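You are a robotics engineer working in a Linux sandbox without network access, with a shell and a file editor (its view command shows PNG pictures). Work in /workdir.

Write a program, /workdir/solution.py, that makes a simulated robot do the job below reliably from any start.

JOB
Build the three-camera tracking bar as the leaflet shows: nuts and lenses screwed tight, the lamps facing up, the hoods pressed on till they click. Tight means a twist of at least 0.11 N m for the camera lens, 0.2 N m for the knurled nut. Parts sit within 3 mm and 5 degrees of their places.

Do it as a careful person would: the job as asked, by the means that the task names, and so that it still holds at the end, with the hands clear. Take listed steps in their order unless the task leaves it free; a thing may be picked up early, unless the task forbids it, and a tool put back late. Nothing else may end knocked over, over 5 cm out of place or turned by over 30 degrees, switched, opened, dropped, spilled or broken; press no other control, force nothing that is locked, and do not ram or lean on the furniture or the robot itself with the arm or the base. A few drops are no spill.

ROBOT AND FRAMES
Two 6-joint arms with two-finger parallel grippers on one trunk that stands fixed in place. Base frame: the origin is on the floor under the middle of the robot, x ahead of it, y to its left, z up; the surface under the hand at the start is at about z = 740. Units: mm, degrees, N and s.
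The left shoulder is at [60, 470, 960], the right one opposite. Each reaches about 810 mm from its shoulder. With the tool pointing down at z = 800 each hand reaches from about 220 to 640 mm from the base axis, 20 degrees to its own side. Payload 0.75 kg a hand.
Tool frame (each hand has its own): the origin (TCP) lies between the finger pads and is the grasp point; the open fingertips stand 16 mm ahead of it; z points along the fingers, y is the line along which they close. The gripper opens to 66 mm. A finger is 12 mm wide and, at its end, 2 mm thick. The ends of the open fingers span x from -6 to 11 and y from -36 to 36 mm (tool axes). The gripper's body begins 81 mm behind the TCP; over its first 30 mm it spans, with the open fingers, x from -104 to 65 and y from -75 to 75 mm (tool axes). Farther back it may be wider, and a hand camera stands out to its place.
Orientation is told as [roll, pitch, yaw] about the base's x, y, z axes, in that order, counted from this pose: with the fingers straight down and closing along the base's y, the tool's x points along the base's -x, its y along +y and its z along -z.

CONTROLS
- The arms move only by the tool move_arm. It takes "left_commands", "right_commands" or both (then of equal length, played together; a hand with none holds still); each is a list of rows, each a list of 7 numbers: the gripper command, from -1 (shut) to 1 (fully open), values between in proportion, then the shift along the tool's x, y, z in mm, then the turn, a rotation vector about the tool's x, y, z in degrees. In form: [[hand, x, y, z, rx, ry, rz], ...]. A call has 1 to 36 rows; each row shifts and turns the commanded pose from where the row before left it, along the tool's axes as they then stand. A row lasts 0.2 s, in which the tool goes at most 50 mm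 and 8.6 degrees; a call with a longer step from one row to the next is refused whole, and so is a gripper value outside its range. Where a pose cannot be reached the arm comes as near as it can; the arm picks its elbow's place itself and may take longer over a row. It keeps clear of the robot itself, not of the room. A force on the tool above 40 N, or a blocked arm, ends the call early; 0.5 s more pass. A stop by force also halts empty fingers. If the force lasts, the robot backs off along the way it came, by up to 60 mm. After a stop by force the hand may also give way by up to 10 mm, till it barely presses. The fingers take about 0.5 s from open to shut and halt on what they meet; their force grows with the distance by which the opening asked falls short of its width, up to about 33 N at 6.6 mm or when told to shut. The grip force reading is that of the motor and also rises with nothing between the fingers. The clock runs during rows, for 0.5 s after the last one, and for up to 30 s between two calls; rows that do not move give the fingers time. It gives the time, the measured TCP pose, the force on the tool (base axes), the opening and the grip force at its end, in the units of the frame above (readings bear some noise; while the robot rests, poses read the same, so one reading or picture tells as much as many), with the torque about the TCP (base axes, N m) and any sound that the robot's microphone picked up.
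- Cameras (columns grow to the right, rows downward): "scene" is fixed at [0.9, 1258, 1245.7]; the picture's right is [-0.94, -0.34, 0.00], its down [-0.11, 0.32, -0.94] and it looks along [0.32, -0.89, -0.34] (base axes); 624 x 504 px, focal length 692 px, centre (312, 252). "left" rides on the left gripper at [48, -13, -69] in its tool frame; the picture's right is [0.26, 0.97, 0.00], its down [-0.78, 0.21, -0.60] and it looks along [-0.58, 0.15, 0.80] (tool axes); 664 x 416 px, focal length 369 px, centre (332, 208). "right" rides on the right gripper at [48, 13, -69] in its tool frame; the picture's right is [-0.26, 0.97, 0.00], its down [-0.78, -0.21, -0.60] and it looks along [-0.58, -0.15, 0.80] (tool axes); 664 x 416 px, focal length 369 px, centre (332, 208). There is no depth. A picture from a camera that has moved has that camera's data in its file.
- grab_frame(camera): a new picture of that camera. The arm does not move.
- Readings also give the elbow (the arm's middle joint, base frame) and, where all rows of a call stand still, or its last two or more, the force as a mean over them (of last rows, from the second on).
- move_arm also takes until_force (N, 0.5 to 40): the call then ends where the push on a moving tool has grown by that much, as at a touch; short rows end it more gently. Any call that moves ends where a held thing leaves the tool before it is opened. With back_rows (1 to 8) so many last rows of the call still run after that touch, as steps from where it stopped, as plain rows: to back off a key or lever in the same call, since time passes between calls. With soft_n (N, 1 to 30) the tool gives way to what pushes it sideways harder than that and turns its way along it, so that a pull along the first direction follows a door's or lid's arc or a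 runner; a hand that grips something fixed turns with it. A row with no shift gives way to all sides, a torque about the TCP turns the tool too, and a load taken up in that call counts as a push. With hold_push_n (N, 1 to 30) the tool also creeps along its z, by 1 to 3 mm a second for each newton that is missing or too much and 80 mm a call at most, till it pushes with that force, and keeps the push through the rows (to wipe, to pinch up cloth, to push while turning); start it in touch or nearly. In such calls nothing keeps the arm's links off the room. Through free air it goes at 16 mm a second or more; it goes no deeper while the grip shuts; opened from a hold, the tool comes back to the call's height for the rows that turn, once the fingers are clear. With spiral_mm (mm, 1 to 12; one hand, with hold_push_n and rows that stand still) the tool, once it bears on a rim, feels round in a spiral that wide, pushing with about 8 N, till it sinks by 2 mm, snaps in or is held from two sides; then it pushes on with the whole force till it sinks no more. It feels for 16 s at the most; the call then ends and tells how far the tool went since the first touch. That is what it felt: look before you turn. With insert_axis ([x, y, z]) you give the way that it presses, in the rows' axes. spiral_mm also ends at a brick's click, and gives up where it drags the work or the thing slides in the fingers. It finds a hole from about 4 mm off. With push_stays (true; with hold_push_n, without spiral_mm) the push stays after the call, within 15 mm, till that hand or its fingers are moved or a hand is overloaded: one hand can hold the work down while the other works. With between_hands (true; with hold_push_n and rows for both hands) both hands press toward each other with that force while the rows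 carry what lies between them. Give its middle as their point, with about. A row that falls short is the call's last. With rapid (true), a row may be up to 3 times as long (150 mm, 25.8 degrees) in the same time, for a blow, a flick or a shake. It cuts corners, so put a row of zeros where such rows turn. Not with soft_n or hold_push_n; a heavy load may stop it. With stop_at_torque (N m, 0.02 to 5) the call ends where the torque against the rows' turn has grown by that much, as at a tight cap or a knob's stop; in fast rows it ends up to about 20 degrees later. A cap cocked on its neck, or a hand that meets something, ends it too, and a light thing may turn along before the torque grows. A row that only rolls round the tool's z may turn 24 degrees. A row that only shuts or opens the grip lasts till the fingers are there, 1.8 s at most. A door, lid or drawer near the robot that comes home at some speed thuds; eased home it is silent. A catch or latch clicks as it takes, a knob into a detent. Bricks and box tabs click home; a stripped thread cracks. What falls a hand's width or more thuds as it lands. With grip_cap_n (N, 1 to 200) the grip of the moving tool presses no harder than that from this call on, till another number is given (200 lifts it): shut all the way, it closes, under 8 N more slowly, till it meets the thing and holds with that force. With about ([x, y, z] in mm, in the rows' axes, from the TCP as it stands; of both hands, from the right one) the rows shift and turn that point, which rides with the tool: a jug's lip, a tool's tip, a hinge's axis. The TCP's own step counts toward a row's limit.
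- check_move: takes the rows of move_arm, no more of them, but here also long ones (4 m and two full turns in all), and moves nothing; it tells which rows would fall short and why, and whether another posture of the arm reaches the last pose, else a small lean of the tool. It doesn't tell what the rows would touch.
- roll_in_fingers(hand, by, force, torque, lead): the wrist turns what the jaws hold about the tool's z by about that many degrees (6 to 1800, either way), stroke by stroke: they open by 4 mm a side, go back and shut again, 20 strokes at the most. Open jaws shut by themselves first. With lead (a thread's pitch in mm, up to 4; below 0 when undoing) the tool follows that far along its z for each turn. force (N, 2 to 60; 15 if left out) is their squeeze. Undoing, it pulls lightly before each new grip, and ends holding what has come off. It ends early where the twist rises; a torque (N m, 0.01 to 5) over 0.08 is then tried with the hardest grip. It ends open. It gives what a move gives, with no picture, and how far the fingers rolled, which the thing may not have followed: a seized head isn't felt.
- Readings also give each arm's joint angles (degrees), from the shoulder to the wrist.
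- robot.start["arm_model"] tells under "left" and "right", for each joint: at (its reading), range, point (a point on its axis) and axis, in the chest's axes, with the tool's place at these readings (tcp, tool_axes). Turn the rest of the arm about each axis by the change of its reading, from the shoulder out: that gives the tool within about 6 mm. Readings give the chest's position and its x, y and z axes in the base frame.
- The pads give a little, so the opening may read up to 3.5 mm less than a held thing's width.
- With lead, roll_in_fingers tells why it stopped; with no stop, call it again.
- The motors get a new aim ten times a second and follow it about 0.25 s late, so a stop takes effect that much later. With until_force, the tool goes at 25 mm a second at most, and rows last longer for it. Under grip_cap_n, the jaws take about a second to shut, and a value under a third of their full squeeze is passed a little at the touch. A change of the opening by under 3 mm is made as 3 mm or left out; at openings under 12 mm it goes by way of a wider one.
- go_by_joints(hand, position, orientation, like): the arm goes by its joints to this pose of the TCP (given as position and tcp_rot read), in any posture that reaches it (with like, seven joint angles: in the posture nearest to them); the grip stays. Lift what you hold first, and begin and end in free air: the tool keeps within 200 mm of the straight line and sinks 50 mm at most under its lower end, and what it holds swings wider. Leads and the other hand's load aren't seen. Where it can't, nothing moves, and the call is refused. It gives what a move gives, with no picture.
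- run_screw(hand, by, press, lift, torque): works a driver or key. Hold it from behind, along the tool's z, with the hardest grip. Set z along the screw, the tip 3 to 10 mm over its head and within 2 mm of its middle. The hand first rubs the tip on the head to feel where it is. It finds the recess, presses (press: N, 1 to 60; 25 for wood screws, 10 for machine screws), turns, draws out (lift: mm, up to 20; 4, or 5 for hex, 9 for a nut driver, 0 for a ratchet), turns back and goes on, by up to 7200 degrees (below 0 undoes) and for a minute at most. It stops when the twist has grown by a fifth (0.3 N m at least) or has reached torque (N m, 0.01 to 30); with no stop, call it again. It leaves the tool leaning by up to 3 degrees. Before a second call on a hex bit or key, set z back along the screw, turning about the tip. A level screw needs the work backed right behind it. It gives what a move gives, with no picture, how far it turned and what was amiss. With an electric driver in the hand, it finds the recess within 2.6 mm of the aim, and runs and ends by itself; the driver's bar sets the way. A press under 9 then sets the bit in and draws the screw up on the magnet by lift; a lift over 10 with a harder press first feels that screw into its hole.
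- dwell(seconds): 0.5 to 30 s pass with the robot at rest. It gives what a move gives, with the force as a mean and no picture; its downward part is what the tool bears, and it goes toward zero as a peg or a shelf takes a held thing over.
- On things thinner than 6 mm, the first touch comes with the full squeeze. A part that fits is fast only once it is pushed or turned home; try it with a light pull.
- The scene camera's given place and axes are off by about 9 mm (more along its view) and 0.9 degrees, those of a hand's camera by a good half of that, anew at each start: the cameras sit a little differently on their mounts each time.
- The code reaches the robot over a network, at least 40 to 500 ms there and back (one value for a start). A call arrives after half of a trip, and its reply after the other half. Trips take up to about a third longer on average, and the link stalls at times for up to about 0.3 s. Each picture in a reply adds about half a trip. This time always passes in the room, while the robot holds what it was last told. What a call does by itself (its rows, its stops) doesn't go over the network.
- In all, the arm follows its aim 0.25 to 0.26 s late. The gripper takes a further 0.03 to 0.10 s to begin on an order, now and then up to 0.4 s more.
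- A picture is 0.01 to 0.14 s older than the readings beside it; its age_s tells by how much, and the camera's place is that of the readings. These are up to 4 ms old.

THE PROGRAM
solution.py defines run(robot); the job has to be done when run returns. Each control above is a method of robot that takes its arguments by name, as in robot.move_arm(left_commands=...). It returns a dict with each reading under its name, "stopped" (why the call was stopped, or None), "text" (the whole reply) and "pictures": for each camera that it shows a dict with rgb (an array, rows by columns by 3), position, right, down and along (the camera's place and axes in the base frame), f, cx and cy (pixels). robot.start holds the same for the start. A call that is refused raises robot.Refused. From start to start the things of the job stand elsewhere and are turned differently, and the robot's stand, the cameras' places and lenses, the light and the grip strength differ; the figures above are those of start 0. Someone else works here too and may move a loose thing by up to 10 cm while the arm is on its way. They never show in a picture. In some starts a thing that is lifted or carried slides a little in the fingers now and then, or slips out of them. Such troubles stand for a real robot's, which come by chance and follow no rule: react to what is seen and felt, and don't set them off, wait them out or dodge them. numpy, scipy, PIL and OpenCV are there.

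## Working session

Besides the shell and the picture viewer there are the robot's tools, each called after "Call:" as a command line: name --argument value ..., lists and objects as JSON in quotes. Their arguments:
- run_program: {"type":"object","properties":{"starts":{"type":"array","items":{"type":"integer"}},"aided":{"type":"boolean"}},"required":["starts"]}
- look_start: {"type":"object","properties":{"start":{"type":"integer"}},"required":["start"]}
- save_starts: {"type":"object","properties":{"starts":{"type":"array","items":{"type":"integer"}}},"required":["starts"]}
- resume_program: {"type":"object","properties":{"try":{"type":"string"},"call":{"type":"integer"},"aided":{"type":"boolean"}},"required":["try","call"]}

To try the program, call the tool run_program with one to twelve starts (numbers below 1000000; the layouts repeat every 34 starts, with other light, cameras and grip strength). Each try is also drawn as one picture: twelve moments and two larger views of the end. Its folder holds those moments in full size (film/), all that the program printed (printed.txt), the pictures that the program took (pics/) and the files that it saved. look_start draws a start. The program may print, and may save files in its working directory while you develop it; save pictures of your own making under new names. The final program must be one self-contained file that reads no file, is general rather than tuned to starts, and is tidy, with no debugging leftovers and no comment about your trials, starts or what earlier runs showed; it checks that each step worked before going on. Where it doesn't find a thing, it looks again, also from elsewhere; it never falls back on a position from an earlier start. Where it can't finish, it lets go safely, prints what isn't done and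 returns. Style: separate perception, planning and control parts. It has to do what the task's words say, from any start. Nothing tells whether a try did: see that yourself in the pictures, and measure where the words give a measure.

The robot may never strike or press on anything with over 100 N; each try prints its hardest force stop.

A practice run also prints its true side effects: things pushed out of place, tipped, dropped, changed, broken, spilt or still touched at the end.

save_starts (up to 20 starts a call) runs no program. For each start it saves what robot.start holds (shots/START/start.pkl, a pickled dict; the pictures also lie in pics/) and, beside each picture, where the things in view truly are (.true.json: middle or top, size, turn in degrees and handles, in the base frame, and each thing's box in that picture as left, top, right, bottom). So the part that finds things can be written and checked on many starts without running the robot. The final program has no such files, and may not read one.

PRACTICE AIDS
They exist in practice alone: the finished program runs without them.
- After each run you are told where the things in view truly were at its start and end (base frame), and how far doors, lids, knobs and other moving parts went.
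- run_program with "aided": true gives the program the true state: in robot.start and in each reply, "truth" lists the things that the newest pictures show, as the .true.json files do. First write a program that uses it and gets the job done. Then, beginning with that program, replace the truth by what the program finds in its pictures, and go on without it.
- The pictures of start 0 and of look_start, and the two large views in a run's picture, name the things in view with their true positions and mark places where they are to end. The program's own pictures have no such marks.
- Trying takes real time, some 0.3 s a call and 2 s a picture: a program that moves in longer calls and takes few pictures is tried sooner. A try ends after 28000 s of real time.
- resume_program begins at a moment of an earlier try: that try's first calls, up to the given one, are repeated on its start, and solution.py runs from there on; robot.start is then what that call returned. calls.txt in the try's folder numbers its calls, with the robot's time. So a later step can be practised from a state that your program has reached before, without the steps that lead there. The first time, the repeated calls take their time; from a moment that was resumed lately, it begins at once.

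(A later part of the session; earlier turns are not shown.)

```bash
cd /workdir && cat src/d_parts.py src/e_finding.py
```

```text
from c_vision import *
# ======================================================================================
# Perception: the parts' looks and measures (mm; a part's origin is the middle of its foot)
# ======================================================================================

STATIONS = (-160.0, 0.0, 160.0)          # pockets, along the chassis
STUDS = (-80.0, 80.0)
BOARDS = (-116.0, -44.0, 44.0, 116.0)    # green circuit boards


def chassis_shape():
    shape = Shape((RED, 1))
    shape.solid(Box((420.6, 68.6), 3.3, 11))
    shape.solid(Box((420.6, 68.6), 3.3, 15.3), Box((411, 58.8), -1, 99))
    shape.rectangle((420.6, 68.6), 15.3, slope=-1, gap=4)
    shape.rectangle((420.6, 68.6), 3.3, slope=1, gap=4)
    for x in STATIONS:
        shape.solid(Box(41.7, 11, 18.1, (x, 0)), Box(34.2, -1, 99, (x, 0)))
        shape.solid(Box(41.7, 11, 19.7, (x, 0)), Box(37.3, -1, 99, (x, 0)))
        shape.rectangle(41.7, 19.7, (RED, -1), (x, 0), outline=None)
        shape.rectangle(34.2, 18.1, (RED, 1), (x, 0))
    for x in BOARDS:
        shape.rectangle((32.1, 24.3), 11.6, (GREEN, 1), (x, 0))
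    for x in STUDS:
        shape.solid(Cylinder(14, 11, 40.5, (x, 0)))
        shape.solid(Cylinder(8, 11, 59, (x, 0)))
        shape.barrel(8, 46, 58, (LIGHT, 1, FAINT), (x, 0), outline=None)
    return shape


def cover_shape():
    shape, opening = Shape((GLASS, 1), play=0.7), (LIGHT, 1, FAINT)
    shape.solid(Box((410, 57.9), 0, 32.8), Box((404, 51.9), -1, 99))
    shape.solid(Box((410, 57.9), 29.8, 32.8), *[Cylinder(31.8, -1, 99, (x, 0)) for x in STATIONS])
    shape.rectangle((410, 57.9), 32.8, (ANY, 1, FAINT), slope=-1, gap=4)
    shape.rectangle((410, 57.9), 0, slope=1, gap=4)
    shape.uprights((410, 57.9), 0, 32.8)
    for x in STATIONS:
        shape.solid(Cylinder(46.3, 32.8, 35.4, (x, 0)), Cylinder(44.4, 0, 99, (x, 0)))
        shape.circle(31.8, 32.8, opening, (x, 0), outline=opening, only=NEAR)
        shape.circle(31.8, 29.8, opening, (x, 0), outline=opening, only=FAR)
        for z in (29.8, 32.8):
            shape.circle(31.8, z, None, (x, 0), outline=(LIGHT, -1), hole=True, only=UNDER)
        shape.circle(46.3, 32.8, (LIGHT, -1, FAINT), (x, 0), only=NEAR)
        shape.circle(44.4, 35.4, (LIGHT, -1, FAINT), (x, 0), outline=None, only=FAR)
    return shape


def camera_shape():
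    shape = Shape((ANY, 1))
    shape.solid(Box(33.6, 0, 28.2))
    shape.solid(Box(31.6, 0, 29.4))
    shape.solid(Cylinder(19.8, 0, 35.8))
    shape.rectangle(33.6, 28.2, (ANY, 1), corner=3, slope=-1)
    shape.rectangle(33.6, 0.2, corner=3, slope=1)
    shape.circle(12.9, 37, (GLASS, 1))
    shape.circle(19.8, 35.8, (ANY, 1), count=24, only=FAR)
    return shape


def nut_shape():
    shape = Shape((ANY, 1))
    shape.solid(Cylinder(27, 5.8, 15.6))
    shape.circle(27, 15.6, (ANY, 1), slope=-1)
    shape.circle(27, 5.8, slope=1)
    shape.circle(8.4, 16, (LIGHT, -1), count=20)
    shape.barrel(27, 6.8, 14.6, count=5)
    shape.solid(Cylinder(18, 0, 5.8))
    shape.circle(18, 0, (ANY, 1, FAINT), slope=1, outline=(ANY, 1, FAINT), count=28)
    shape.circle(8.4, 0, (LIGHT, -1), count=20)
    return shape


def lens_shape():
    shape, foot = Shape((BLACK, 1)), (BLACK, 1, FAINT)
    shape.solid(Cylinder(27.2, 0.4, 33.9))
    shape.circle(27.2, 0.4, slope=1, outline=foot, only=STEEP)
    shape.circle(27.2, 0.4, slope=1, only=SHALLOW)
    shape.circle(26.4, 33.9, slope=-1)
    shape.barrel(27.2, 1, 12.7, outline=foot)
    shape.barrel(28.3, 17, 31)
    shape.circle(27.7, 13.9, (LIGHT, 1), slope=100, outline=None)
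    shape.circle(27.7, 15.5, (LIGHT, 1), slope=-100, outline=None)
    shape.circle(20.9, 34.3, (BLUE, 1), only=STEEP)
    return shape


def tube_shape(cue, outer, inner, height):
    shape = Shape((cue, 1))
    shape.solid(Cylinder(outer, 0, height), Cylinder(inner, -1, 99))
    shape.circle(outer, height, slope=-1, count=60)
    shape.circle(outer + 0.3, 0, slope=1, count=60)
    shape.barrel(outer, 0, height)
    shape.circle(inner, height, (cue, 1, FAINT), count=48, hole=True)
    shape.circle(inner + 0.8, 0, slope=1, count=48, hole=True)
    return shape


def fingers_shape(opening):
    """The finger tips' outline in the tool frame."""
    shape = Shape((LIGHT, -1))
    for side in (-1, 1):
        far, near = (np.array([x, side * opening / 2, 17.2]) for x in (-0.8, 9.1))
        outer = near + side * 2.17 * Y
        shape.line(far + 0.7 * X, near - 0.7 * X, (0, side, -1), (LIGHT, -1), gap=0.7)
        shape.line(far - Z / 2, far + 40 * np.array([-0.362, side * 0.1, -1]), (1, side, 0), (LIGHT, -1), gap=1.5)
        shape.line(outer - Z / 2, outer + 30 * np.array([0.195, side * 0.428, -1]), (-1, -side * 0.2, -0.3),
                   (LIGHT, -1), gap=1.5)
    return shape


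FINGER_HULLS = (np.array([(-0.8, 0, 17.2), (9.1, 0, 17.2), (9.1, 2.2, 17.2), (-0.8, 2.2, 17.2),
                          (-22.5, 6, -43), (20.8, 4, -43), (20.8, 28, -43), (-22.5, 28, -43)]),
                np.array([(x, y, z) for x, z in ((20, -36), (28.5, -47), (28.5, -60), (-20, -60), (-20, -36))
                          for y in (5, 32)]))
HAND_HULL = np.array(list(itertools.product((-104, 75), (-75, 75), (-55, -300))))


def finger_hulls(tool, opening):
    return [carry(tool, (hull + opening / 2 * Y) * (1, side, 1)) for side in (-1, 1) for hull in FINGER_HULLS]


def red(picture):
    return picture.tints[RED] > 0.12


def green(picture):
    return grown(picture.tints[GREEN] > 0.045, 1)


def slate(picture):
    return (picture.tints[BLUE] > 0.045) & (picture.light < 0.55)


def black(picture):
    return (picture.light < 0.42) & (np.abs(picture.tints).max(0) < 0.07)


def silver(picture):
    return (cv2.GaussianBlur(picture.tints[BLUE], (0, 0), 1) > 0.018) & (picture.light > 0.45)


def bare(picture):
    return (cv2.GaussianBlur(picture.tints[BLUE], (0, 0), 1) < 0.014) & (np.abs(picture.tints).max(0) < 0.05)


class Kind:
    """A kind of part.

    width is what the fingers close on, with their tips at the height tip over its foot. It looks the
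    same after a turn by period (0: it is round). It is first sought resting with one of the tilts.
    """

    def __init__(self, name, count, shape, colour, width, height, tip, period=0, tilts=(0,)):
        self.name, self.count, self.shape, self.colour = name, count, shape, colour
        self.width, self.height, self.tip, self.period, self.tilts = width, height, tip, period, tilts
        self.long = period == 180

    def resting(self, place, rotation, floor=TABLE):
        """The pose of such a part, turned like this, that touches the floor with its middle over this place."""
        pose = frame(rotation) @ shift(z=-self.height / 2)
        return moved(pose, (*place[:2], floor - self.shape.lowest(pose)))

    def flipped(self, pose):
        """A pose with top and foot exchanged."""
        return pose @ frame(turn_about(Y, 180), self.height * Z)

    def attitudes(self, tilts):
        """Rotations that sample the ways in which it can have these tilts."""
        return [turn_about(Z, yaw) @ turn_about(Y, tilt) for tilt in tilts
                for yaw in (range(0, 360, 45) if tilt % 180 else range(0, max(self.period, 1), 30))]


CHASSIS = Kind("chassis", 1, chassis_shape(), red, 68.6, 15, 12.5, period=180)
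COVER = Kind("cover", 1, cover_shape(), slate, 57.8, 33, 11, period=180)
CAMERA = Kind("camera", 3, camera_shape(), silver, 33.6, 37, 14, period=90)
NUT = Kind("nut", 2, nut_shape(), silver, 26.5, 16, 3)
LENS = Kind("lens", 3, lens_shape(), black, 27.2, 34, 15, tilts=(0, 90, 180))
RING = Kind("lamp ring", 3, tube_shape(GREEN, 42.6, 29.5, 10.1), green, 42.6, 10.1, 4, tilts=(0, 180))
HOOD = Kind("hood", 3, tube_shape(RED, 54.6, 47.2, 34.8), red, 54.6, 34.8, 14)
SMALL_KINDS = (HOOD, RING, LENS, CAMERA, NUT)
from b_kinematics import *
from d_parts import *
# ======================================================================================
# Perception: finding things in a picture
# ======================================================================================

GOOD_SUPPORT = 0.66
CLOSE = 180.0            # from this near, a picture tells a part's top from its foot


def on_table(x, y, yaw):
    return frame(turn_about(Z, yaw), (x, y, TABLE))


def blobs(mask, least=12):
    """Middle, area and mask of each connected patch."""
    count, labels, stats, middles = cv2.connectedComponentsWithStats(mask.astype(np.uint8))
    return [(middles[i], stats[i, cv2.CC_STAT_AREA], labels == i) for i in range(1, count)
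            if stats[i, cv2.CC_STAT_AREA] >= least]


def outline(picture, shape, pose, margin=0):
    """The pixels that a shape covers, holes included."""
    return picture.covered([carry(pose, body.corners()) for body, _ in shape.solids], margin)


def sight(picture, shape, guess, doubt, axes=np.eye(3), slide=0.0, hidden_by=(), reaches=(8, 5, 3, 3)):
    """Fits a shape near a pose; guess and result are in the base frame, doubt is along axes, slide in mm."""
    back, own = inverse(picture.pose), np.kron(np.eye(2), guess[:3, :3].T @ axes)
    distance = max(shape.distance(inverse(back @ guess)[None, :3, 3])[0], 60)
    reaches = [round(reach * max(1, 110 / distance)) for reach in reaches]
    fit = fit_shape(picture, shape, back @ guess, own @ doubt @ own.T, int(slide * picture.f / distance), reaches,
                    [(other, back @ pose) for other, pose in hidden_by])
    fit.pose, fit.distance = picture.pose @ fit.pose, distance
    return fit


def lamps(picture, pose):
    """1 if a ring at this pose shows lamps on its top, -1 if it lacks them, 0 if its top is not in view.

    From afar they may not show, and are taken to be there.
    """
    points = carry(pose, [18 * level(angle) + 10.5 * Z for angle in range(0, 360, 3)])
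    pixels = picture.pixels_of(points).clip(-9, 9999)
    pixels, to_eye = pixels[picture.usable(pixels)], picture.pose[:3, 3] - pose[:3, 3]
    if len(pixels) < 50 or angle_between(to_eye, pose[:3, 2]) > 72:
        return 0
    light = picture.sample(pixels[None])[0, :, LIGHT]
    peaks = light - ndimage.grey_opening(light, 9, mode="wrap")
    return 1 if np.mean(peaks > 0.15 * np.percentile(light, 25)) > 0.2 or np.linalg.norm(to_eye) > CLOSE + 20 else -1


def merit(picture, kind, fit):
    """For choosing between fits of a part."""
    if kind.long:
        return fit.support * max(30, 10 + fit.lengthwise)
    return fit.support * fit.count ** 0.25 * (1 + 0.2 * lamps(picture, fit.pose) if kind is RING else 1)


def patches(picture, kind, mask, floor):
    """The pixel, place and mask of each patch that is about as large as a part of this kind on that floor."""
    for middle, area, patch in blobs(mask, 40):
        place = picture.on_plane(middle, floor + kind.height * (0.85 if kind.colour is silver else 0.5))
        distance = np.linalg.norm(place - picture.pose[:3, 3])
        if over_table(place) and distance < 520 and 0.2 < area * (distance / picture.f / kind.width) ** 2 < 3.5:
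            yield middle, place, patch


def stands_out(picture, kind, fit, patch, wanted):
    """Whether a fit covers its patch and has bare table around it."""
    inside = outline(picture, kind.shape, fit.pose, 2)
    around = grown(inside, 10) & ~inside & wanted
    return inside[patch].mean() > 0.7 and bare(picture)[around].sum() >= 0.6 * around.sum()


def find_small(picture, kind, wanted, hidden_by):
    """Fits a part of this kind, resting on the table as such parts do, to each patch of its colour."""
    for _, place, patch in patches(picture, kind, kind.colour(picture) & wanted, TABLE):
        fit = max((sight(picture, kind.shape, kind.resting(place, rotation), spread((8, 8, 2), (0.4, 0.4, 25)),
                         slide=14, hidden_by=hidden_by) for rotation in kind.attitudes(kind.tilts)),
                  key=lambda fit: merit(picture, kind, fit) * min(fit.share, 0.7))
        if fit.support > GOOD_SUPPORT and fit.share > 0.6 and stands_out(picture, kind, fit, patch, wanted):
            yield fit


def tumbled_fits(picture, kind, pixel, floor, hidden_by):
    """Fits of a part that shows at this pixel and touches that floor, from all attitudes."""
    for rotation in kind.attitudes((0, 45, 90) if kind is HOOD else (0, 45, 90, 135, 180)):
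        rise = carry(kind.resting(Z, rotation, floor), kind.height / 2 * Z)[2]
        yield sight(picture, kind.shape, kind.resting(picture.on_plane(pixel, rise), rotation, floor),
                    spread((8, 8, 5), (15, 15, 25)), slide=12, hidden_by=hidden_by, reaches=(10, 8, 5, 3, 3))


def find_long(picture, shape, colour, restings, wanted, hidden_by):
    """Fits the cover or the bar to a long patch of its colour, of which one end must be in view.

    Each way of resting is the height of the patch, the pose over the table there, and whether it is propped up.
    """
    length, fits = np.ptp(shape.points[:, 0]), []
    for (_, _, patch), (height, resting, propped) in itertools.product(blobs(colour(picture) & wanted, 1500), restings):
        points = picture.on_plane(np.argwhere(patch)[::5, ::-1], TABLE + height)
        if over_table(points).mean() < 0.8:
            continue
        middle, sides, angle = cv2.minAreaRect(np.float32(points[:, :2]))
        pose = on_table(*middle, 90 + wrap(angle + 90 * (sides[1] > sides[0]) - 90, 180))
        doubt = spread((12, 12, 10), (3, 10, 6)) if propped else spread((12, 12, 2), (0.4, 0.4, 6))
        for end in (-1, 1) if 130 < max(sides) < length + 90 else ():
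            fits.append(sight(picture, shape, pose @ shift(x=end * (length - max(sides)) / 2) @ resting, doubt,
                              slide=20, hidden_by=hidden_by, reaches=(12, 8, 5, 3, 3)))
            fits[-1].merit = fits[-1].support ** 3 * fits[-1].share
    fits = [fit for fit in fits if fit.support > 0.82 and fit.share > 0.4 and sum(fit.ends) > 5 + len(fit.ends) / 2]
    return max(fits, key=lambda fit: fit.merit, default=None)


def find_chassis(picture):
    """Fits the bare chassis from pairs of its green boards; needs only a rough camera pose."""
    eye, fits = picture.pose[:3, 3], []
    boards = [picture.on_plane(middle, TABLE + 11.6)
              for middle, _, patch in blobs((picture.tints[GREEN] > 0.08) & picture.free, 40)
              if red(picture)[grown(patch, 5) & ~patch].mean() > 0.2]
    for a, b in itertools.combinations(sorted(boards, key=lambda point: point[1]), 2):
        for first, second in zip(BOARDS, BOARDS[1:]):
            scale = (second - first) / np.linalg.norm(b - a)
            if 0.8 < scale < 1.25:
                guess = frame(turn_about(Z, heading(b - a)), eye + scale * (a - eye)) @ shift(-first, 0, -11.6)
                fits.append(fit_shape(picture, CHASSIS.shape, inverse(picture.pose) @ guess,
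                                      spread(15, 5), reaches=(14, 9, 5, 3, 3)))
    fits = [fit for fit in fits if fit.support > 0.75 and fit.count > 150]
    return max(fits, key=lambda fit: fit.support ** 3 * fit.count, default=None)


def find_fingers(picture, mount, opening):
    """Fits the finger tips, which tells how the camera really sits on the hand."""
    picture = copy.copy(picture)
    picture.free = np.ones_like(picture.free)
    doubt = adjoint(mount) @ spread((4, 4, 8), 0.3) @ adjoint(mount).T
    fit = fit_shape(picture, fingers_shape(opening), inverse(mount), doubt, reaches=(60, 40, 25, 12, 6, 3, 3))
    return fit if fit.support > 0.8 else None


def misfit(fit, pose, noise):
    """How far a pose in the camera's frame is from a fit, in standard deviations."""
    covariance = np.linalg.inv(4 * fit.information + 1e-6 * np.eye(6)) + noise
    return np.linalg.solve(np.linalg.cholesky(covariance), step_of(inverse(fit.pose) @ pose))


class Calibration:
    """What an arm's readings leave out: each joint's offset and the camera's true place on the hand."""

    def __init__(self, chain, given_mount):
        self.chain, self.given_mount = chain, given_mount
        self.finger_fits, self.sightings = [], []
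        self.set(np.zeros(12))

    DOUBT = np.r_[np.radians([1.2, 0.8, 0.8, 3, 1.5, 4]), 4, 4, 8, np.radians([0.35] * 3)]

    def set(self, values):
        self.values, self.offsets, self.mount = values, values[:6], self.given_mount @ nudge(values[6:])

    def tool(self, joints):
        return self.chain.pose(joints + self.offsets)

    def misfits(self, places):
        """All misfits of this arm's pictures, with the chassis at these places."""
        found = [self.values / self.DOUBT]
        found += [misfit(fit, inverse(self.mount), spread(0.3, 0.1)) for fit in self.finger_fits]
        for joints, fit, place in self.sightings:
            lever = adjoint(inverse(self.mount @ fit.pose))
            seen = inverse(self.tool(joints) @ self.mount) @ places[place]
            found.append(misfit(fit, seen, lever @ spread(0.7, 0.25) @ lever.T))
        return np.concatenate(found)


def calibrate(calibrations):
    """Adjusts the arms' calibrations together, so that all their views of the chassis agree."""
    starts = {}
    for calibration in calibrations:
        for joints, fit, place in calibration.sightings:
            pose = calibration.tool(joints) @ calibration.mount @ fit.pose
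            starts[place] = (*pose[:2, 3], heading(pose[:3, 0]))
    scale = np.r_[np.tile(Calibration.DOUBT, len(calibrations)), np.ones(3 * len(starts))]

    def misfits(values):
        own, shared = np.split(values * scale, [12 * len(calibrations)])
        places = {place: on_table(*value) for place, value in zip(starts, shared.reshape(-1, 3))}
        for calibration, value in zip(calibrations, own.reshape(-1, 12)):
            calibration.set(value)
        return np.concatenate([calibration.misfits(places) for calibration in calibrations])

    values = np.concatenate([calibration.values for calibration in calibrations] + list(starts.values())) / scale
    return misfits(optimize.least_squares(misfits, values, loss="soft_l1", f_scale=2.0, max_nfev=20).x)
```

```bash
cd /workdir && cat src/f_world.py
```

```text
from e_finding import *
import copy
# ======================================================================================
# Perception: what is where on the table
# ======================================================================================


class Thing:
    """A part, or the bar as built so far, where it was last seen; fresh if in the newest picture."""

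    def __init__(self, kind, pose, seen_from=np.inf):
        self.kind, self.shape, self.pose, self.seen_from = kind, kind.shape, pose, seen_from
        self.original, self.fresh = self, True

    @property
    def middle(self):
        return carry(self.pose, self.kind.height / 2 * Z)

    @property
    def tilt(self):
        return angle_between(self.pose[:3, 2], Z)

    @property
    def lying(self):
        return 45 < self.tilt < 135

    @property
    def radius(self):
        """Of the patch of table that it covers."""
        return np.hypot(self.kind.width, self.kind.height if self.lying else self.kind.width * (self.kind.period > 0)) / 2

    @property
    def fall(self):
        """The turn that would lay it flat on the side that is nearest to facing down."""
        down = -self.pose[2, :3]
        side = (1, 1, 0) if self.lying and not self.kind.period else np.abs(down) == np.abs(down).max()
        return turn_between(self.pose[:3, :3] @ (down * side), -Z)

    @property
    def askew(self):
        """Whether it is propped up, not flat on a side."""
        return angle_between(self.fall[:, 2], Z) > 9

    @property
    def upright(self):
        return self.tilt < 45 and not self.askew

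    def levelled(self):
        """Its pose, turned about its middle to rest flat, unless it is askew."""
        if self.askew:
            return self.pose
        return frame(self.fall @ self.pose[:3, :3], self.middle) @ shift(z=-self.kind.height / 2)

    def settled(self):
        """The pose that it falls into when it is let go on the table."""
        return self.kind.resting(self.middle, self.fall @ self.pose[:3, :3])

    def distance(self, points):
        return self.shape.distance(carry(inverse(self.pose), points))

    def at(self, pose):
        """The same thing, imagined at another pose."""
        twin = copy.copy(self)
        twin.pose = pose
        return twin


class World:
    """The bar, the loose parts and how well each bit of the table has been searched."""

    CELLS = np.array([(x, y, TABLE + 15) for x in range(260, 780, 20) for y in range(-620, 621, 20)])

    def __init__(self):
        self.bar = Thing(CHASSIS, None)
        self.bar.shape = chassis_shape()
        self.parts, self.fitted, self.open_slots = [], [], []
        self.unsearched = np.ones(len(self.CELLS))
        self.nearest_x = np.inf
        self.disturbed = set()       # the kinds of which a part has been lost, and may rest in any way

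    @property
    def things(self):
        return ([] if self.bar.pose is None else [self.bar]) + self.parts

    def loose(self, kind):
        return [part for part in self.parts if part.kind is kind]

    def fitted_count(self, kind):
        return sum(slot.kind is kind for slot in self.fitted)

    def missing(self):
        """The kinds of which not all parts are accounted for."""
        return [CHASSIS] * (self.bar.pose is None) + [kind for kind in (COVER, *SMALL_KINDS)
                                                      if len(self.loose(kind)) + self.fitted_count(kind) < kind.count]

    def fit(self, part, slot):
        """The part now belongs to the bar."""
        self.parts.remove(part)
        self.open_slots.remove(slot)
        self.fitted.append(slot)
        self.bar.shape.include(part.shape, np.array([slot.x, 0, slot.seat]))

    def lose(self, thing):
        """The thing is not where it was; it is likeliest to be found near there."""
        self.unsearched = np.maximum(self.unsearched, 0.05 + 3 * np.exp(
            -(np.linalg.norm(self.CELLS[:, :2] - thing.middle[:2], axis=1) / 130) ** 2))
        if thing is self.bar:
            thing.pose = None
        else:
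            self.parts.remove(thing.original)
            self.disturbed.add(thing.kind)

    def place(self, thing, pose, held=None):
        """Notes a thing's new pose. What rests on the bar goes along with it, and a round part keeps its spin."""
        if not thing.kind.period:
            pose = frame(turn_between(thing.pose[:3, 2], pose[:3, 2]) @ thing.pose[:3, :3], pose[:3, 3])
        for part in self.parts if thing is self.bar else ():
            if part is not held and part.shape.lowest(part.pose) > TABLE + 7 and thing.distance(part.middle[None]) < 25:
                part.pose = pose @ inverse(thing.pose) @ part.pose
        thing.pose = pose

    def in_front(self, picture, thing):
        """The shapes and poses of the things that may hide this one."""
        line = np.linspace(thing.middle, picture.pose[:3, 3], 20)
        return [(other.shape, other.pose) for other in self.things
                if other is not thing and (thing.kind.long or other.distance(line).min() < 40)]

    def notice(self, picture, held=None):
        """Takes in a picture: checks the things that it should show, and looks for others."""
        wanted = picture.free.copy()
        for thing in self.things:
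            if thing is held or self.confirm(picture, thing, held):
                wanted &= ~outline(picture, thing.shape, thing.pose, 4)
        hiders = [(thing.shape, thing.pose) for thing in self.things]
        if self.bar.pose is None:
            colour, height = (slate, 35) if self.fitted_count(COVER) else (red, 12)
            fit = find_long(picture, self.bar.shape, colour, [(height, np.eye(4), False)], wanted, hiders)
            if fit:
                self.bar.pose, self.bar.seen_from, self.bar.fresh = fit.pose, fit.distance, True
                wanted &= ~outline(picture, self.bar.shape, fit.pose, 4)
        for kind in (COVER, *SMALL_KINDS):
            if self.fitted_count(kind) == kind.count:
                continue
            hiders = [(thing.shape, thing.pose) for thing in self.things if thing.kind.long or thing is held]
            fits = ([find_long(picture, kind.shape, slate, [(22, np.eye(4), False)], wanted, hiders)] if kind is COVER
                    else find_small(picture, kind, wanted, hiders))
            for fit in filter(None, fits):
                self.add(Thing(kind, fit.pose, fit.distance), held)
                wanted &= ~outline(picture, kind.shape, fit.pose, 4)
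        self.search_slots(picture)
        for kind in SMALL_KINDS:
            if kind in self.disturbed and kind in self.missing() and self.bar.pose is not None:
                self.search_widely(picture, kind, wanted, held)
        self.unsearched[self.in_view(picture, picture.pose)] *= 0.2

    def add(self, new, held):
        for old in list(self.parts):
            overlap = np.linalg.norm(old.middle - new.middle) < (old.kind.width + new.kind.width) / 2.5
            if old is not held and (overlap or old.kind is new.kind is COVER):
                self.parts.remove(old)
        self.parts.append(new)
        self.nearest_x = min(self.nearest_x, new.middle[0])

    def search_slots(self, picture):
        """Looks for missing parts in the slots that are being filled."""
        for slot in self.open_slots if self.bar.pose is not None else ():
            for height in {slot.landing, slot.seat}:
                part = Thing(slot.kind, slot.pose(self.bar, height))
                if slot.kind in self.missing() and not any(slot.holds(self.bar, other) for other in self.parts):
                    fit = self.measure(picture, part)
                    if fit and fit.support > 0.8 and self.colour_share(picture, part.at(fit.pose)) > 0.25:
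                        self.add(Thing(slot.kind, fit.pose, fit.distance), None)

    def search_widely(self, picture, kind, wanted, held):
        """Looks for a lost part that has tumbled, or has come to rest on the bar."""
        bar, hiders = self.bar, [(thing.shape, thing.pose) for thing in self.things]
        mask = kind.colour(picture) & picture.free & ~(slate(picture) & (kind is LENS))
        for part in self.parts + [Thing(slot.kind, slot.pose(bar, slot.seat)) for slot in self.fitted]:
            if part.kind.colour is kind.colour:
                mask &= ~outline(picture, part.shape, part.pose, 3)
        mask, found = grown(~grown(~mask, 2), 2), []
        for floor in TABLE + np.array([0, 46, 64] if self.fitted_count(COVER) else [0, 15, 32]):
            for pixel, place, patch in patches(picture, kind, mask, floor):
                if floor == TABLE or bar.distance(place[None]) < kind.width:
                    found += [fit for fit in tumbled_fits(picture, kind, pixel, floor, hiders)
                              if fit.support > 0.8 and fit.share > 0.5 and self.could_be(Thing(kind, fit.pose))
                              and stands_out(picture, kind, fit, patch, wanted)]
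        if found:
            fit = max(found, key=lambda fit: merit(picture, kind, fit))
            self.add(Thing(kind, fit.pose, fit.distance), held)

    def could_be(self, part):
        """Whether a part could rest at its pose: on the table or on a long thing, and not inside that."""
        points, height = carry(part.pose, part.shape.points), part.shape.lowest(part.pose) - TABLE
        depth = max((thing.shape.depth(carry(inverse(thing.pose), points)).max()
                     for thing in self.things if thing.kind.long), default=-np.inf)
        return height > -7 and depth < 5 and (height < 7 or depth > -7)

    def measure(self, picture, thing):
        """The best fit of a thing near where it is thought to be, or None if that isn't in view."""
        kind, guess, hiders, back = thing.kind, thing.levelled(), self.in_front(picture, thing), inverse(picture.pose)
        edges = Edges(picture, thing.shape, back @ guess, [(shape, back @ pose) for shape, pose in hiders])
        distance = thing.distance(picture.pose[None, :3, 3])
        if (len(edges.points) < 25 if kind.long else edges.share < 0.45) or distance > 480:
            return None
        if thing is self.bar:
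            guess[2, 3] = TABLE
        guesses = [(guess, 0), (guess, 12)]
        if kind.long:
            guesses += [(guess @ shift(x=x), 0) for x in (-5, 5)]
        elif distance < CLOSE and kind is not HOOD and (180 in kind.tilts or kind in self.disturbed):
            guesses += [(kind.flipped(guess), slide) for slide in (0, 12)]

        def likelihood(fit):
            twin = thing.at(fit.pose)
            return (merit(picture, kind, fit) * (1 - 0.006 * np.linalg.norm(twin.middle - thing.middle))
                    * (0.96 if angle_between(fit.pose[:3, 2], guess[:3, 2]) > 20 else 1) * (0.95 if twin.askew else 1))

        tilt = 6 if thing.askew else 4 if kind is RING and guess[2, 3] > TABLE + 30 else 0.4
        fits = [sight(picture, thing.shape, guess, spread((4, 4, 2), (tilt, tilt, 1.5 if kind.long else 6)),
                      slide=slide, hidden_by=hiders) for guess, slide in guesses]
        if kind in self.disturbed - {COVER} and distance < CLOSE and 0.4 < max(fit.support for fit in fits) < 0.8:
            others = tumbled_fits(picture, kind, picture.pixels_of(thing.middle), thing.shape.lowest(guess), hiders)
            fits += [fit for fit in others if fit.support > 0.85 and self.could_be(thing.at(fit.pose))]
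        best = max(fit.support for fit in fits)
        return max((fit for fit in fits if fit.support > best - 0.16), key=likelihood)

    def colour_share(self, picture, thing):
        """How much of the thing's place in the picture has its colour; all of it, if too little is in view."""
        pixels = outline(picture, thing.shape, thing.pose) & picture.free
        for other in self.things:
            if other is not thing.original and other.distance(np.linspace(thing.middle + 20 * Z, picture.pose[:3, 3], 20)).min() < 10:
                pixels &= ~outline(picture, other.shape, other.pose, 3)
        return thing.kind.colour(picture)[pixels].mean() if pixels.sum() > 100 else 1.0

    def confirm(self, picture, thing, held=None):
        """Measures a thing anew if it is in view. False if the picture doesn't bear its pose out."""
        fit, thing.fresh = self.measure(picture, thing), False
        if fit is None:
            return True
        slid = thing.kind is COVER and sum(fit.ends) < 0.25 * len(fit.ends) - 4
        if fit.support > GOOD_SUPPORT and not slid:
            if fit.distance < max(250, thing.seen_from):
                self.place(thing, fit.pose, held)
                thing.seen_from, thing.fresh = fit.distance, True
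            return True
        if slid or (fit.support < 0.45 and fit.count > 100 if thing.kind.long else self.colour_share(picture, thing) < 0.12):
            self.lose(thing)
        return False

    def in_view(self, picture, camera):
        """Which cells a picture like this one shows well, taken with the camera at that pose."""
        seen = carry(inverse(camera), self.CELLS)
        distance, pixels = np.linalg.norm(seen, axis=1), picture.pixels(seen).clip(-99, 9999)
        shown = (distance < 470) & (camera[2, 3] - TABLE > 0.55 * distance)
        for step in ((20, 0), (-20, 0), (0, 20), (0, -20)):
            shown &= picture.usable(pixels + step)
        return shown
```

```bash
cd /workdir && cat src/g_plan.py
```

```text
from f_world import *
# ======================================================================================
# Planning: the leaflet's steps
# ======================================================================================


class Slot:
    """The place of one part on the bar.

    Heights are those of the part's foot over the chassis's: at approach it is clear of everything, at
    entry it meets its counterpart, at landing (or up to slack higher) it rests under a light push, and
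    at seat it is home. Seen that low and no farther aside than leeway, it can only be in the slot.
    A part that has to be screwed or pressed home is gripped for it with the TCP at the height grip.
    A threaded one runs freely for so many turns, and then needs that twist.
    """

    def __init__(self, kind, x, approach, entry, landing, seat, slack=2.8, leeway=7.0, grip=None, turns=0.0, twist=0.0):
        self.kind, self.x, self.grip, self.turns, self.twist = kind, x, grip, turns, twist
        self.approach, self.entry, self.landing, self.seat = approach, entry, landing, seat
        self.slack, self.leeway = slack, leeway
        self.filled = 0              # how often a part has been put in
        self.turned = 0.0            # how many turns a part has been screwed on

    def pose(self, bar, height=0.0):
        return bar.pose @ shift(self.x, 0, height)

    def tool(self, bar, held, rotation, height):
        """The tool's pose, turned about as given, that has the held part over the slot at this height."""
        goal, period = self.pose(bar, height), self.kind.period
        part = goal[:3, :3].T @ rotation @ held[:3, :3]
        part = turn_between(part[:, 2], Z) @ part
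        if period:
            part = turn_about(Z, round(heading(part[:, 0]) / period) * period)
        return goal @ frame(part) @ inverse(held)

    def height_of(self, bar, part):
        return (inverse(self.pose(bar)) @ part.pose)[2, 3]

    def holds(self, bar, part):
        """Whether the part has gone in as far as a push takes it."""
        pose, period = inverse(self.pose(bar)) @ part.pose, self.kind.period
        askew = max(angle_between(pose[:3, 2], Z), abs(wrap(heading(pose[:3, 0]), period)) if period else 0)
        aside, high = np.linalg.norm(pose[:2, 3]), pose[2, 3] - self.landing
        if part.kind is not self.kind:
            return False
        if self.turned:
            return aside < 25 and askew < 20
        return aside < self.leeway and askew < (1.2 if part.kind.long else 5) and high < self.slack

    def perches(self, bar, part):
        """Whether a ring has one side up on the cover's collar. That hardly shows, so a fourth try is let pass."""
        pose = inverse(self.pose(bar)) @ part.pose
        highest = pose[2, 3] + RING.width / 2 * np.linalg.norm(pose[:2, 2])
        return part.kind is RING and self.filled < 4 and highest > self.seat + 3.4


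def leaflet():
    """The slots of each step, in the order of building."""
    return [[Slot(CAMERA, x, 40, 19.7, 11, 11) for x in STATIONS],
            [Slot(COVER, 0, 78, 30, 11, 11)],
            [Slot(NUT, x, 80, 60, 51, 44, slack=4.5, grip=67.5, turns=6.0, twist=0.2) for x in STUDS],
            [Slot(LENS, x, 68, 48, 44, 41, leeway=4.5, grip=69, turns=2.9, twist=0.11) for x in STATIONS],
            [Slot(RING, x, 95, 75, 45, 44, slack=4) for x in STATIONS],
            [Slot(HOOD, x, 92, 54, 46, 44, grip=75) for x in STATIONS]]


# ======================================================================================
# Planning: grasps, places, routes and views
# ======================================================================================

FULL_OPENING = 66.0
PAD_MIDDLE = 3.5                     # along the tool's x
MAX_STRETCH = 585.0                  # of the arm, from shoulder to wrist
BACK, BACK_SLOPE = 690.0, 0.4        # the leaflet and its carton stand behind this, leaning back
TRUNK = Box((364, 1400), 0, 820)     # the robot keeps its hands out of this
STAND_OFF = 45.0                     # how far the hand stays back to look at a thing
FRONT = 362.0                        # from here on, if not before, the table bears a part
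UPRIGHT_SPAN = 581.0                 # how far from the shoulder the hand can stand upright over the bar
LEANS = (0, 10, 20, 30, 40, 50)
RIGHTING_LEANS = (-40, -30, -20, 0, 20, 45)

# What the long things are dragged by: measures for the fingers, and the pose at the +x end.
POCKET = Kind("pocket", 0, None, None, 41.7, 19.7, 12.5, period=180), frame(turn_about(Z, 90), (160, 0, 0))
WEB = Kind("web", 0, None, None, 30.5, 42, 24, period=180), frame(turn_about(Z, 90), (190, 0, 0))
COVER_END = Kind("cover end", 0, None, None, 57.8, 44, 24, period=180), shift(x=190)


def finger_spheres(opening):
    """Spheres (x, y, z, radius) in the tool frame that stand for the fingers."""
    tips, roots = FINGER_HULLS[0].reshape(2, 4, 3)
    rings = [tips + part * (roots - tips) for part in (0, 0.1, 0.2, 0.35, 0.5, 0.7, 1)]
    points = np.vstack(rings + [(ring + np.roll(ring, 1, 0))[1::2] / 2 for ring in rings] + [FINGER_HULLS[1]])
    points = np.vstack([(points + opening / 2 * Y) * (1, side, 1) for side in (-1, 1)])
    return np.c_[points, np.zeros(len(points))]


def hand_spheres(arm, opening):
    body = itertools.product(np.linspace(-96, 57, 9), np.linspace(-67, 67, 8), (-89, -125), (12,))
    camera = np.r_[carry(arm.calibration.mount, -8 * Z), 20]
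    return np.vstack([finger_spheres(opening), list(body), camera, (0, 0, -170, 60), (0, 0, -230, 60)])


def part_spheres(part, held):
    points = part.shape.points[::2]
    return np.c_[carry(held, points), np.zeros(len(points))]


def view_pose(arm, target, distance, yaw, lean):
    """The tool's pose from which the hand camera sees the target between the fingers."""
    rotation = hand_axes(yaw, lean)
    way = rotation @ unit((-0.33, 0.08 * arm.sign, 0.94))
    return frame(rotation, target - distance * way - rotation @ arm.calibration.mount[:3, 3])


def rest_pose(arm):
    return frame(hand_axes(0), (330, 450 * arm.sign, 930))


def bearing(arm, place):
    return heading(place - arm.chain.shoulder)


def span(arm, places):
    return np.linalg.norm(places[..., :2] - arm.chain.shoulder[:2], axis=-1)


def strain(arm, tool):
    """A cost for poses near the end of the arm's reach, or with the wrist turned far round."""
    away = abs(wrap(heading(tool[:3, 1]) - 90 - bearing(arm, tool[:3, 3])))
    return 0.5 * max(0.0, arm.chain.stretch(tool) - 555) + 0.05 * away


class Grasp:
    """A way to take a thing by a handle (a small part is its own). held is the thing's pose in the tool frame.

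    With twist, the fingers meet it askew by that angle, which is good enough for dragging it.
    """

    def __init__(self, arm, thing, handle, yaw, lean, twist=0.0):
        self.arm, self.thing, self.lean, self.twist, self.width = arm, thing, lean, twist, handle.kind.width
        self.opening = FULL_OPENING if twist else min(FULL_OPENING, self.width + 15)
        rotation, kind = hand_axes(yaw + twist, lean), handle.kind
        height, self.tip = kind.height, kind.tip
        if handle.lying or handle.askew:
            height = 2 * (handle.middle[2] - kind.shape.lowest(handle.levelled()))
            self.tip = max(3.5, height / 2 - 10)
        position = handle.middle - rotation @ (PAD_MIDDLE, 0, 17.2 - min(9, (height - self.tip) / 2))
        position[2] = handle.middle[2] - height / 2 + self.tip - (FINGER_HULLS[0][:2] @ rotation.T)[:, 2].min()
        self.origin, self.planned = thing.at(thing.levelled()), frame(rotation, position)
        self.held = inverse(self.planned) @ self.origin.pose
        self.cost = 0.6 * abs(lean) + 2 * abs(twist) + strain(arm, self.planned)

    def tool(self):
        """The tool's pose for the thing as last seen."""
        return self.thing.levelled() @ inverse(self.held)

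    def held_from(self, tool):
        """The thing's pose in the tool frame once the fingers have closed on it at this pose."""
        return shift(y=(inverse(self.tool()) @ tool)[1, 3]) @ inverse(tool) @ self.thing.levelled()


class Move:
    """A grasp, and the tool's pose at the end: the thing is carried there, perhaps into a slot, or dragged."""

    def __init__(self, grasp, tool, slot=None, drags=False):
        self.grasp, self.tool, self.slot, self.drags = grasp, tool, slot, drags


def resting_tool(part, held, rotation, spot):
    """The tool's pose, turned as given, that has the held part over the spot, and it or the fingers on the table."""
    pose = frame(rotation) @ held
    lowest = min(part.shape.lowest(pose), (FINGER_HULLS[0][:2] @ rotation[2]).min() - 1.5)
    return frame(rotation, (*(spot - part.at(pose).middle)[:2], TABLE - lowest))


class Planner:
    """Chooses how to take things, where to put them, and the ways between. It moves nothing."""

    def __init__(self, world, arms):
        self.world, self.arms = world, arms
        self.views, self.failed, self.used_spots = [], [], []

    # Room and reach

    @property
    def front(self):
        return min(FRONT, self.world.nearest_x)

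    def room(self, tool, spheres, but=None, back=BACK):
        """The least gap between the spheres and everything around. Finger tips may come near the table."""
        points, radii = carry(tool, spheres[:, :3]), spheres[:, 3]
        heights, back = points[:, 2] - TABLE, max(back, tool[0, 3] + 35)
        gaps = [heights + 8 * (radii == 0), (back + BACK_SLOPE * heights - points[:, 0]) * 0.93, TRUNK.distance(points)]
        gaps += [thing.distance(points) for thing in self.world.things
                 if (but is None or thing is not but.original) and thing.distance(tool[None, :3, 3])[0] < 260]
        return (np.min(gaps, axis=0) - radii).min()

    def possible(self, arm, tool, spheres, but=None, margin=4.0):
        before = tool @ shift(z=-STAND_OFF)
        return (arm.chain.stretch(tool) <= MAX_STRETCH and arm.chain.stretch(before) <= MAX_STRETCH + 10
                and self.room(tool, spheres, but) >= margin and all(arm.posture(pose) is not None for pose in (tool, before)))

    def lifted(self, arm, tool, spheres, height):
        """The pose above this one that has all spheres that high, drawn in if the arm is too short for it."""
        lowest = (carry(tool, spheres[:, :3])[:, 2] - spheres[:, 3]).min()
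        tool = moved(tool, max(0.0, TABLE + height - lowest) * Z)
        return moved(tool, -max(0.0, arm.chain.stretch(tool) - MAX_STRETCH - 10) * level(bearing(arm, tool[:3, 3])))

    def route(self, arm, goal, joints, spheres, but=None):
        """The lowest free way to a goal, as postures: over the start, perhaps a detour, and over the goal."""
        options, back = [], max(arm.pose[0, 3], goal[0, 3]) + 35
        for detour in ([], [arm.posture(rest_pose(arm))]):
            for height in (100, 130) if self.world.missing() else (50, 75, 100, 130):
                postures = [arm.joints_for(self.lifted(arm, arm.pose, spheres, height), arm.joints), *detour,
                            arm.joints_for(self.lifted(arm, goal, spheres, height), joints)]
                room = np.inf
                for a, b in zip(postures, postures[1:]):
                    weighted = np.abs(b - a) @ (600, 600, 400, 250, 250, 130)
                    for posture in np.linspace(a, b, 2 + int(weighted / 25)):
                        tool = arm.calibration.tool(posture)
                        lowest = carry(tool, spheres[:, :3])[:, 2].min() - TABLE
                        room = min(room, lowest, self.room(tool, spheres, but, max(BACK, back)))
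                if room > 17:
                    return postures
                options.append((room, postures))
        return max(options, key=lambda option: option[0])[1]

    # Grasps

    def grasps(self, part, leans=LEANS, twists=(0,), arms=None, facing=None):
        """The best free grasp for each arm and lean, cheapest first; with facing, of those that face about that way."""
        if part.kind.period:
            across = part.pose[:3, 1:2].T if part.kind.long else part.pose[:3, :2].T
            yaws = [heading(axis) + side for axis in across if abs(axis[2]) < 0.6 for side in (-90, 90)]
        elif part.lying or part.askew:
            yaws = heading(part.pose[:3, 2]) + np.array([0, 180])
        else:
            yaws, twists = range(0, 360, 15), (0,)
        found = []
        for arm, lean in itertools.product(arms or self.arms, leans):
            if span(arm, part.middle) < MAX_STRETCH + 10 + WRIST_TO_TCP * np.sin(np.radians(abs(lean))):
                found += self.first_free([Grasp(arm, part, part, yaw, lean, twist) for twist in twists
                                          for yaw in yaws if facing is None or abs(wrap(yaw - facing)) < 60])
        return sorted(found, key=lambda grasp: grasp.cost)

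    def doubt(self, grasp):
        """A cost for grasps like those that have failed lately."""
        return 30 * sum(old.arm is grasp.arm and old.thing.kind is grasp.thing.kind
                        and np.abs(step_of(inverse(old.planned) @ grasp.planned) / np.repeat([60, 0.16], 3)).max() < 1
                        for old in self.failed)

    def first_free(self, grasps):
        for grasp in grasps:
            grasp.cost += self.doubt(grasp)
        for margin in (9.0, 4.0, 1.5):
            for grasp in sorted(grasps, key=lambda grasp: grasp.cost):
                if self.possible(grasp.arm, grasp.planned, hand_spheres(grasp.arm, grasp.opening), grasp.thing, margin):
                    grasp.cost += 3 * (9 - margin)
                    return [grasp]
        return []

    # Moves of one part

    def fitting(self, part, slot):
        """Takes an upright part straight to its slot."""
        bar = self.world.bar
        if not part.upright:
            return None
        for grasp in self.grasps(part, (20, 30) if part.kind.long else LEANS[:3]):
            arm, spheres = grasp.arm, hand_spheres(grasp.arm, grasp.opening)
            yaws = [-90 * arm.sign] if part.kind.long else range(-180, 180, part.kind.period or 15)
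            tools = [slot.tool(bar, grasp.held, hand_axes(yaw, grasp.lean), slot.landing) for yaw in yaws]
            for tool in sorted(tools, key=lambda tool: strain(arm, tool) + 0.1 * abs(wrap(heading(tool[:3, 1]) - 90))):
                if (self.possible(arm, tool, spheres[spheres[:, 2] < 8], part, 3.0)
                        and arm.chain.stretch(moved(tool, (slot.approach - slot.landing) * Z)) < MAX_STRETCH + 10):
                    return Move(grasp, tool, slot)
        return None

    def righting_ways(self, part):
        """To stand a part up, the hand leans one way to take it and the other way to set it down.

        What is left of the tilt falls away on the table. A part that is upside down is first laid on its side.
        """
        wanted, spare, ways = 90 if part.tilt > 110 else part.tilt, (0 if part.tilt > 110 else part.tilt / 6), []
        for before, after in () if part.upright else itertools.permutations(RIGHTING_LEANS, 2):
            miss = abs(wanted - spare - abs(after - before))
            facing = heading(part.pose[:3, 2]) + 180 * (before > after) if part.askew or part.lying else None
            for grasp in self.grasps(part, (before,), facing=facing) if miss < 12 else ():
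                grasp.cost += 2.0 * miss - 0.6 * abs(before) + 20 * (before > 30)
                ways.append((grasp, after))
        return ways

    def moving(self, part, server, **wishes):
        """Sets a part down elsewhere: upright if that can be done, else resting as it does now."""
        return (self.best_move(part, self.righting_ways(part), server, **wishes)
                or self.best_move(part, [(grasp, grasp.lean) for grasp in self.grasps(part)], server, **wishes)
                or self.pulling(part))

    def pulling(self, part):
        """Drags a part that can't be taken squarely a little way toward the arm."""
        for grasp in self.grasps(part, twists=(-40, -28, -15, 15, 28, 40, 90)):
            for length, away in itertools.product((60, 40, 25), (0, 30, -30, 60, -60)):
                goal = moved(grasp.origin.pose, -length * level(bearing(grasp.arm, part.middle) + away))
                if self.can_drag(grasp, goal) and all(self.is_free(twin, 6) for twin in self.sweep(part, goal)[1:]):
                    return Move(grasp, goal @ inverse(grasp.held), drags=True)
        return None

    def best_move(self, part, ways, server, then=None, keep_off=(), aside=False):
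        """The cheapest of the ways (a grasp and the lean at the end) to a free spot that suits the arm server.

        then tells whether the part would stand well there; aside prefers spots away from the middle.
        """
        spots = np.array([(x, y, TABLE + 8) for x in np.arange(self.front, 620, 15)
                          for y in range(-460, 461, 20)])
        others = [thing for thing in self.world.things if thing is not part.original] + list(keep_off)
        gaps = np.min([thing.distance(spots) for thing in others], axis=0) - part.radius
        reach = span(server, spots)
        ways_gone = np.linalg.norm(spots - part.middle, axis=1)
        costs = (1.2 * np.maximum(0, 45 - gaps) + 0.6 * np.maximum(0, reach - 550) + 0.3 * np.maximum(0, 330 - reach)
                 + 0.04 * ways_gone + 0.4 * np.maximum(0, self.front + 50 - spots[:, 0])
                 + 0.3 * aside * np.maximum(0, 320 - np.abs(spots[:, 1]))
                 + 25 * sum(np.linalg.norm((spots - used)[:, :2], axis=1) < 45 for used in self.used_spots[:-1]))
        options = []
        for grasp, lean in ways:
            near = span(grasp.arm, spots) < MAX_STRETCH - 5 + WRIST_TO_TCP * np.sin(np.radians(abs(lean)))
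            cost = costs + grasp.cost + 0.4 * np.maximum(0, span(grasp.arm, spots) - 3.3 * abs(lean) - 555)
            options += [(cost[i], grasp, lean, spots[i]) for i in np.flatnonzero(near & (gaps > 8) & (ways_gone > 60 * aside))]
        fallback = None
        for _, grasp, lean, spot in sorted(options, key=lambda option: option[0])[:120]:
            for tool in itertools.islice(self.set_downs(grasp, lean, spot), 2 if part.upright else 9):
                result = part.at(part.at(tool @ grasp.held).settled())
                if (then is None or then(result)) if result.upright else self.righting_ways(result):
                    return Move(grasp, tool)
                if fallback is None and (result.tilt < part.tilt - 30 or np.linalg.norm(spot - part.middle) > 60):
                    fallback = Move(grasp, tool)
        return fallback

    def set_downs(self, grasp, lean, spot):
        arm, spheres = grasp.arm, hand_spheres(grasp.arm, grasp.opening)
        tools = [resting_tool(grasp.thing, grasp.held, hand_axes(yaw, lean), spot) for yaw in range(0, 360, 20)]
        for tool in sorted(tools, key=lambda tool: strain(arm, tool)):
            if self.possible(arm, tool, spheres, grasp.thing, 8.0):
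                yield tool

    def stowing(self, grasp, held):
        """The tool's pose that puts a held part back down, as near as may be to where it came from."""
        part, origin = grasp.thing, grasp.origin
        spots = origin.middle + np.array([(x, y, 0) for x in range(-120, 121, 20) for y in range(-200, 201, 20)])
        spheres = hand_spheres(grasp.arm, grasp.opening)
        for spot in sorted(spots, key=lambda spot: np.linalg.norm(spot - origin.middle)):
            tool = resting_tool(part, held, origin.pose[:3, :3] @ grasp.held[:3, :3].T, spot)
            if (spot[0] > self.front - 5 and self.is_free(part.at(tool @ held), 12)
                    and self.possible(grasp.arm, tool, spheres, part)):
                return tool
        return origin.pose @ inverse(held)

    def is_free(self, part, margin):
        points = carry(part.pose, part.shape.points)
        return all(thing.distance(points).min() > margin for thing in self.world.things if thing is not part.original)

    def server(self, slot):
        """The arm that can stand upright over a slot."""
        return min(self.arms, key=lambda arm: span(arm, slot.pose(self.world.bar)[:3, 3]))

    def fetching(self, slots):
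        """The next move toward filling one of the slots, the hardest first."""
        parts = self.world.loose(slots[0].kind)
        if parts[0].kind is COVER:
            return self.fitting(parts[0], slots[0]) or self.dragging(parts[0], self.cover_goal(parts[0], slots[0]))
        slot = max(slots, key=lambda slot: abs(slot.x) / 100 + min(span(self.server(slot), part.middle) for part in parts))
        parts.sort(key=lambda part: span(self.server(slot), part.middle))
        for part in parts:
            move = self.fitting(part, slot)
            if move:
                return move
        for part in parts:
            move = self.moving(part, self.server(slot), then=lambda result: self.fitting(result, slot))
            if move:
                return move
        return self.clearing(self.neighbours(parts[0]), parts[:1]) or self.making_room(parts[0])

    def making_room(self, part):
        """Drags the bar away from a part that lies too close to it."""
        bar = self.world.bar
        end, side, _ = np.sign(carry(inverse(bar.pose), part.middle))
        goal = bar.pose @ frame(turn_about(Z, -3 * side * end), -35 * side * Y)
        return self.dragging(bar, goal) if bar.distance(part.middle[None]) < 50 else None

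    def neighbours(self, thing):
        gaps = {part: thing.distance(part.middle[None])[0] for part in self.world.parts
                if not part.kind.long and part is not thing}
        return [part for part in sorted(gaps, key=gaps.get) if gaps[part] < 120]

    def clearing(self, parts, keep_off):
        """A move that takes one of these parts away from those things."""
        for part in parts:
            move = self.moving(part, self.arms[0 if part.middle[1] > 0 else 1], keep_off=keep_off, aside=True)
            if move:
                return move
        return None

    # Dragging the long things

    def sweep(self, thing, goal):
        """The thing at poses along its straight way to the goal."""
        count = 2 + int(np.linalg.norm(goal[:3, 3] - thing.pose[:3, 3]) / 25)
        return [thing.at(between(thing.pose, goal, part)) for part in np.linspace(0, 1, count)]

    def in_the_way(self, thing, goal):
        sweep, found = self.sweep(thing, goal), []
        for part in self.world.parts:
            gaps = [twin.distance(np.r_[part.middle[:2], TABLE + 8][None])[0] - part.radius for twin in sweep]
            if not part.kind.long and min(gaps) < min(14, gaps[0] - 1):
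                found.append(part)
        return found

    def bar_goal(self):
        """Where the bar has to go, or None if it may stay.

        One arm or the other must stand upright over each slot, and parts pass from arm to arm in front of it.
        """
        def suits(pose, spare):
            places = carry(pose, np.outer(STATIONS + STUDS, X))
            return (np.min([span(arm, places) for arm in self.arms], axis=0).max() < UPRIGHT_SPAN - spare
                    and pose[0, 3] > self.front + 65 + spare and abs(pose[0, 0]) < 0.15)

        bar = self.world.bar
        if suits(bar.pose, -6 if self.world.fitted else 0):
            return None
        goals = [on_table(x, y, 90 * np.sign(bar.pose[1, 0])) for x in range(377, 440, 10) for y in (-120, -40, 40, 120)]
        return min((goal for goal in goals if suits(goal, 8)), key=lambda goal: self.effort(bar, goal))

    def effort(self, thing, goal):
        return np.linalg.norm(goal[:3, 3] - thing.pose[:3, 3]) + 150 * len(self.in_the_way(thing, goal))

    def cover_goal(self, cover, slot):
        """The nearest place behind the bar from which the cover can be fitted."""
        goals = [on_table(self.world.bar.pose[0, 3] + x, y, 90 * np.sign(cover.pose[1, 0]))
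                 for x in range(90, 171, 20) for y in range(-240, 241, 20)]
        goals = [goal for goal in goals if min(span(arm, goal[:3, 3]) for arm in self.arms) < MAX_STRETCH + 50]
        goals.sort(key=lambda goal: self.effort(cover, goal))
        return next((goal for goal in goals if self.fitting(cover.at(goal), slot)), goals[0])

    def can_drag(self, grasp, goal):
        spheres = hand_spheres(grasp.arm, grasp.opening)
        return all(self.possible(grasp.arm, twin.pose @ inverse(grasp.held), spheres, grasp.thing)
                   for twin in self.sweep(grasp.thing, goal))

    def dragging(self, thing, goal):
        """Clears the way of a long thing, or if it is clear, drags it all or half of the way.

        It swings round as it is dragged, so it is taken by the end that has farther to go.
        """
        blockers = self.in_the_way(thing, goal)
        kind, offset = WEB if thing.kind is COVER else COVER_END if self.world.fitted_count(COVER) else POCKET
        grasps = []
        for end, arm, facing, lean in itertools.product((0, 180), self.arms, (0, 180), LEANS):
            handle, there = (pose @ frame(turn_about(Z, end)) @ offset for pose in (thing.levelled(), goal))
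            grasps.append(Grasp(arm, thing, Thing(kind, handle), heading(handle[:3, 0]) + facing, lean))
            grasps[-1].cost += self.doubt(grasps[-1]) - 3 * np.linalg.norm((there - handle)[:2, 3])
        for share in () if blockers else (1.0, 0.5):
            end = between(thing.pose, moved(goal, (thing.pose[2, 3] - TABLE) * Z), share)
            for grasp in sorted(grasps, key=lambda grasp: grasp.cost):
                if self.can_drag(grasp, end):
                    return Move(grasp, end @ inverse(grasp.held), drags=True)
        return self.clearing(blockers or self.neighbours(thing), self.sweep(thing, goal))

    # Views

    def calibration_view(self, arm, middle, number):
        """One of a few unlike views of the chassis, leaning out as far as it takes to reach it."""
        aside, distance, yaw, lean = ((60, 380, -10, 5), (90, 230, -45, 0), (130, 200, 15, 0), (110, 300, -20, -15),
                                      (40, 400, -50, 30))[number]
        for extra in range(0, 45, 3):
            tool = view_pose(arm, middle + arm.sign * (aside + extra) * Y, distance, arm.sign * yaw, lean + extra)
            if self.possible(arm, tool, hand_spheres(arm, FULL_OPENING), margin=20):
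                return tool
        return None

    def watching_view(self, arm):
        """A view of the arm's own half of the bar, out of the way of the other hand over its middle."""
        target = self.world.bar.pose[:3, 3] + (0, 90 * arm.sign, 35)
        for yaw, lean in itertools.product((40, 25, 55), (20, 30, 10)):
            tool = view_pose(arm, target, 230, -arm.sign * yaw, lean)
            if self.possible(arm, tool, hand_spheres(arm, FULL_OPENING), margin=15):
                break
        return tool

    def list_views(self, arm, picture):
        """Lists where this arm can look from and which cells it then sees, given one of its pictures."""
        for x, y, away, lean in itertools.product((320, 430, 540, 660), (-30, 120, 270, 410, 540), (-30, 30), (-15, 5, 25)):
            target = np.array([x, arm.sign * y, TABLE + 10])
            tool = view_pose(arm, target, 300, bearing(arm, target) + away, lean)
            if tool[0, 3] < 560 and arm.chain.stretch(tool) < MAX_STRETCH and arm.posture(tool) is not None:
                self.views.append((arm, tool, self.world.in_view(picture, tool @ arm.calibration.mount)))

    def best_view(self, weights):
        """The arm and pose that show most of the cells that weigh most. A view just taken counts less."""
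        def worth(view):
            arm, tool, cells = view
            way = np.linalg.norm(tool[:3, 3] - arm.pose[:3, 3])
            return weights[cells].sum() * (0.3 if way < 30 else 1 / (1 + way / 2000))
        return max((view for view in self.views if not view[0].load), key=worth)[:2]
```

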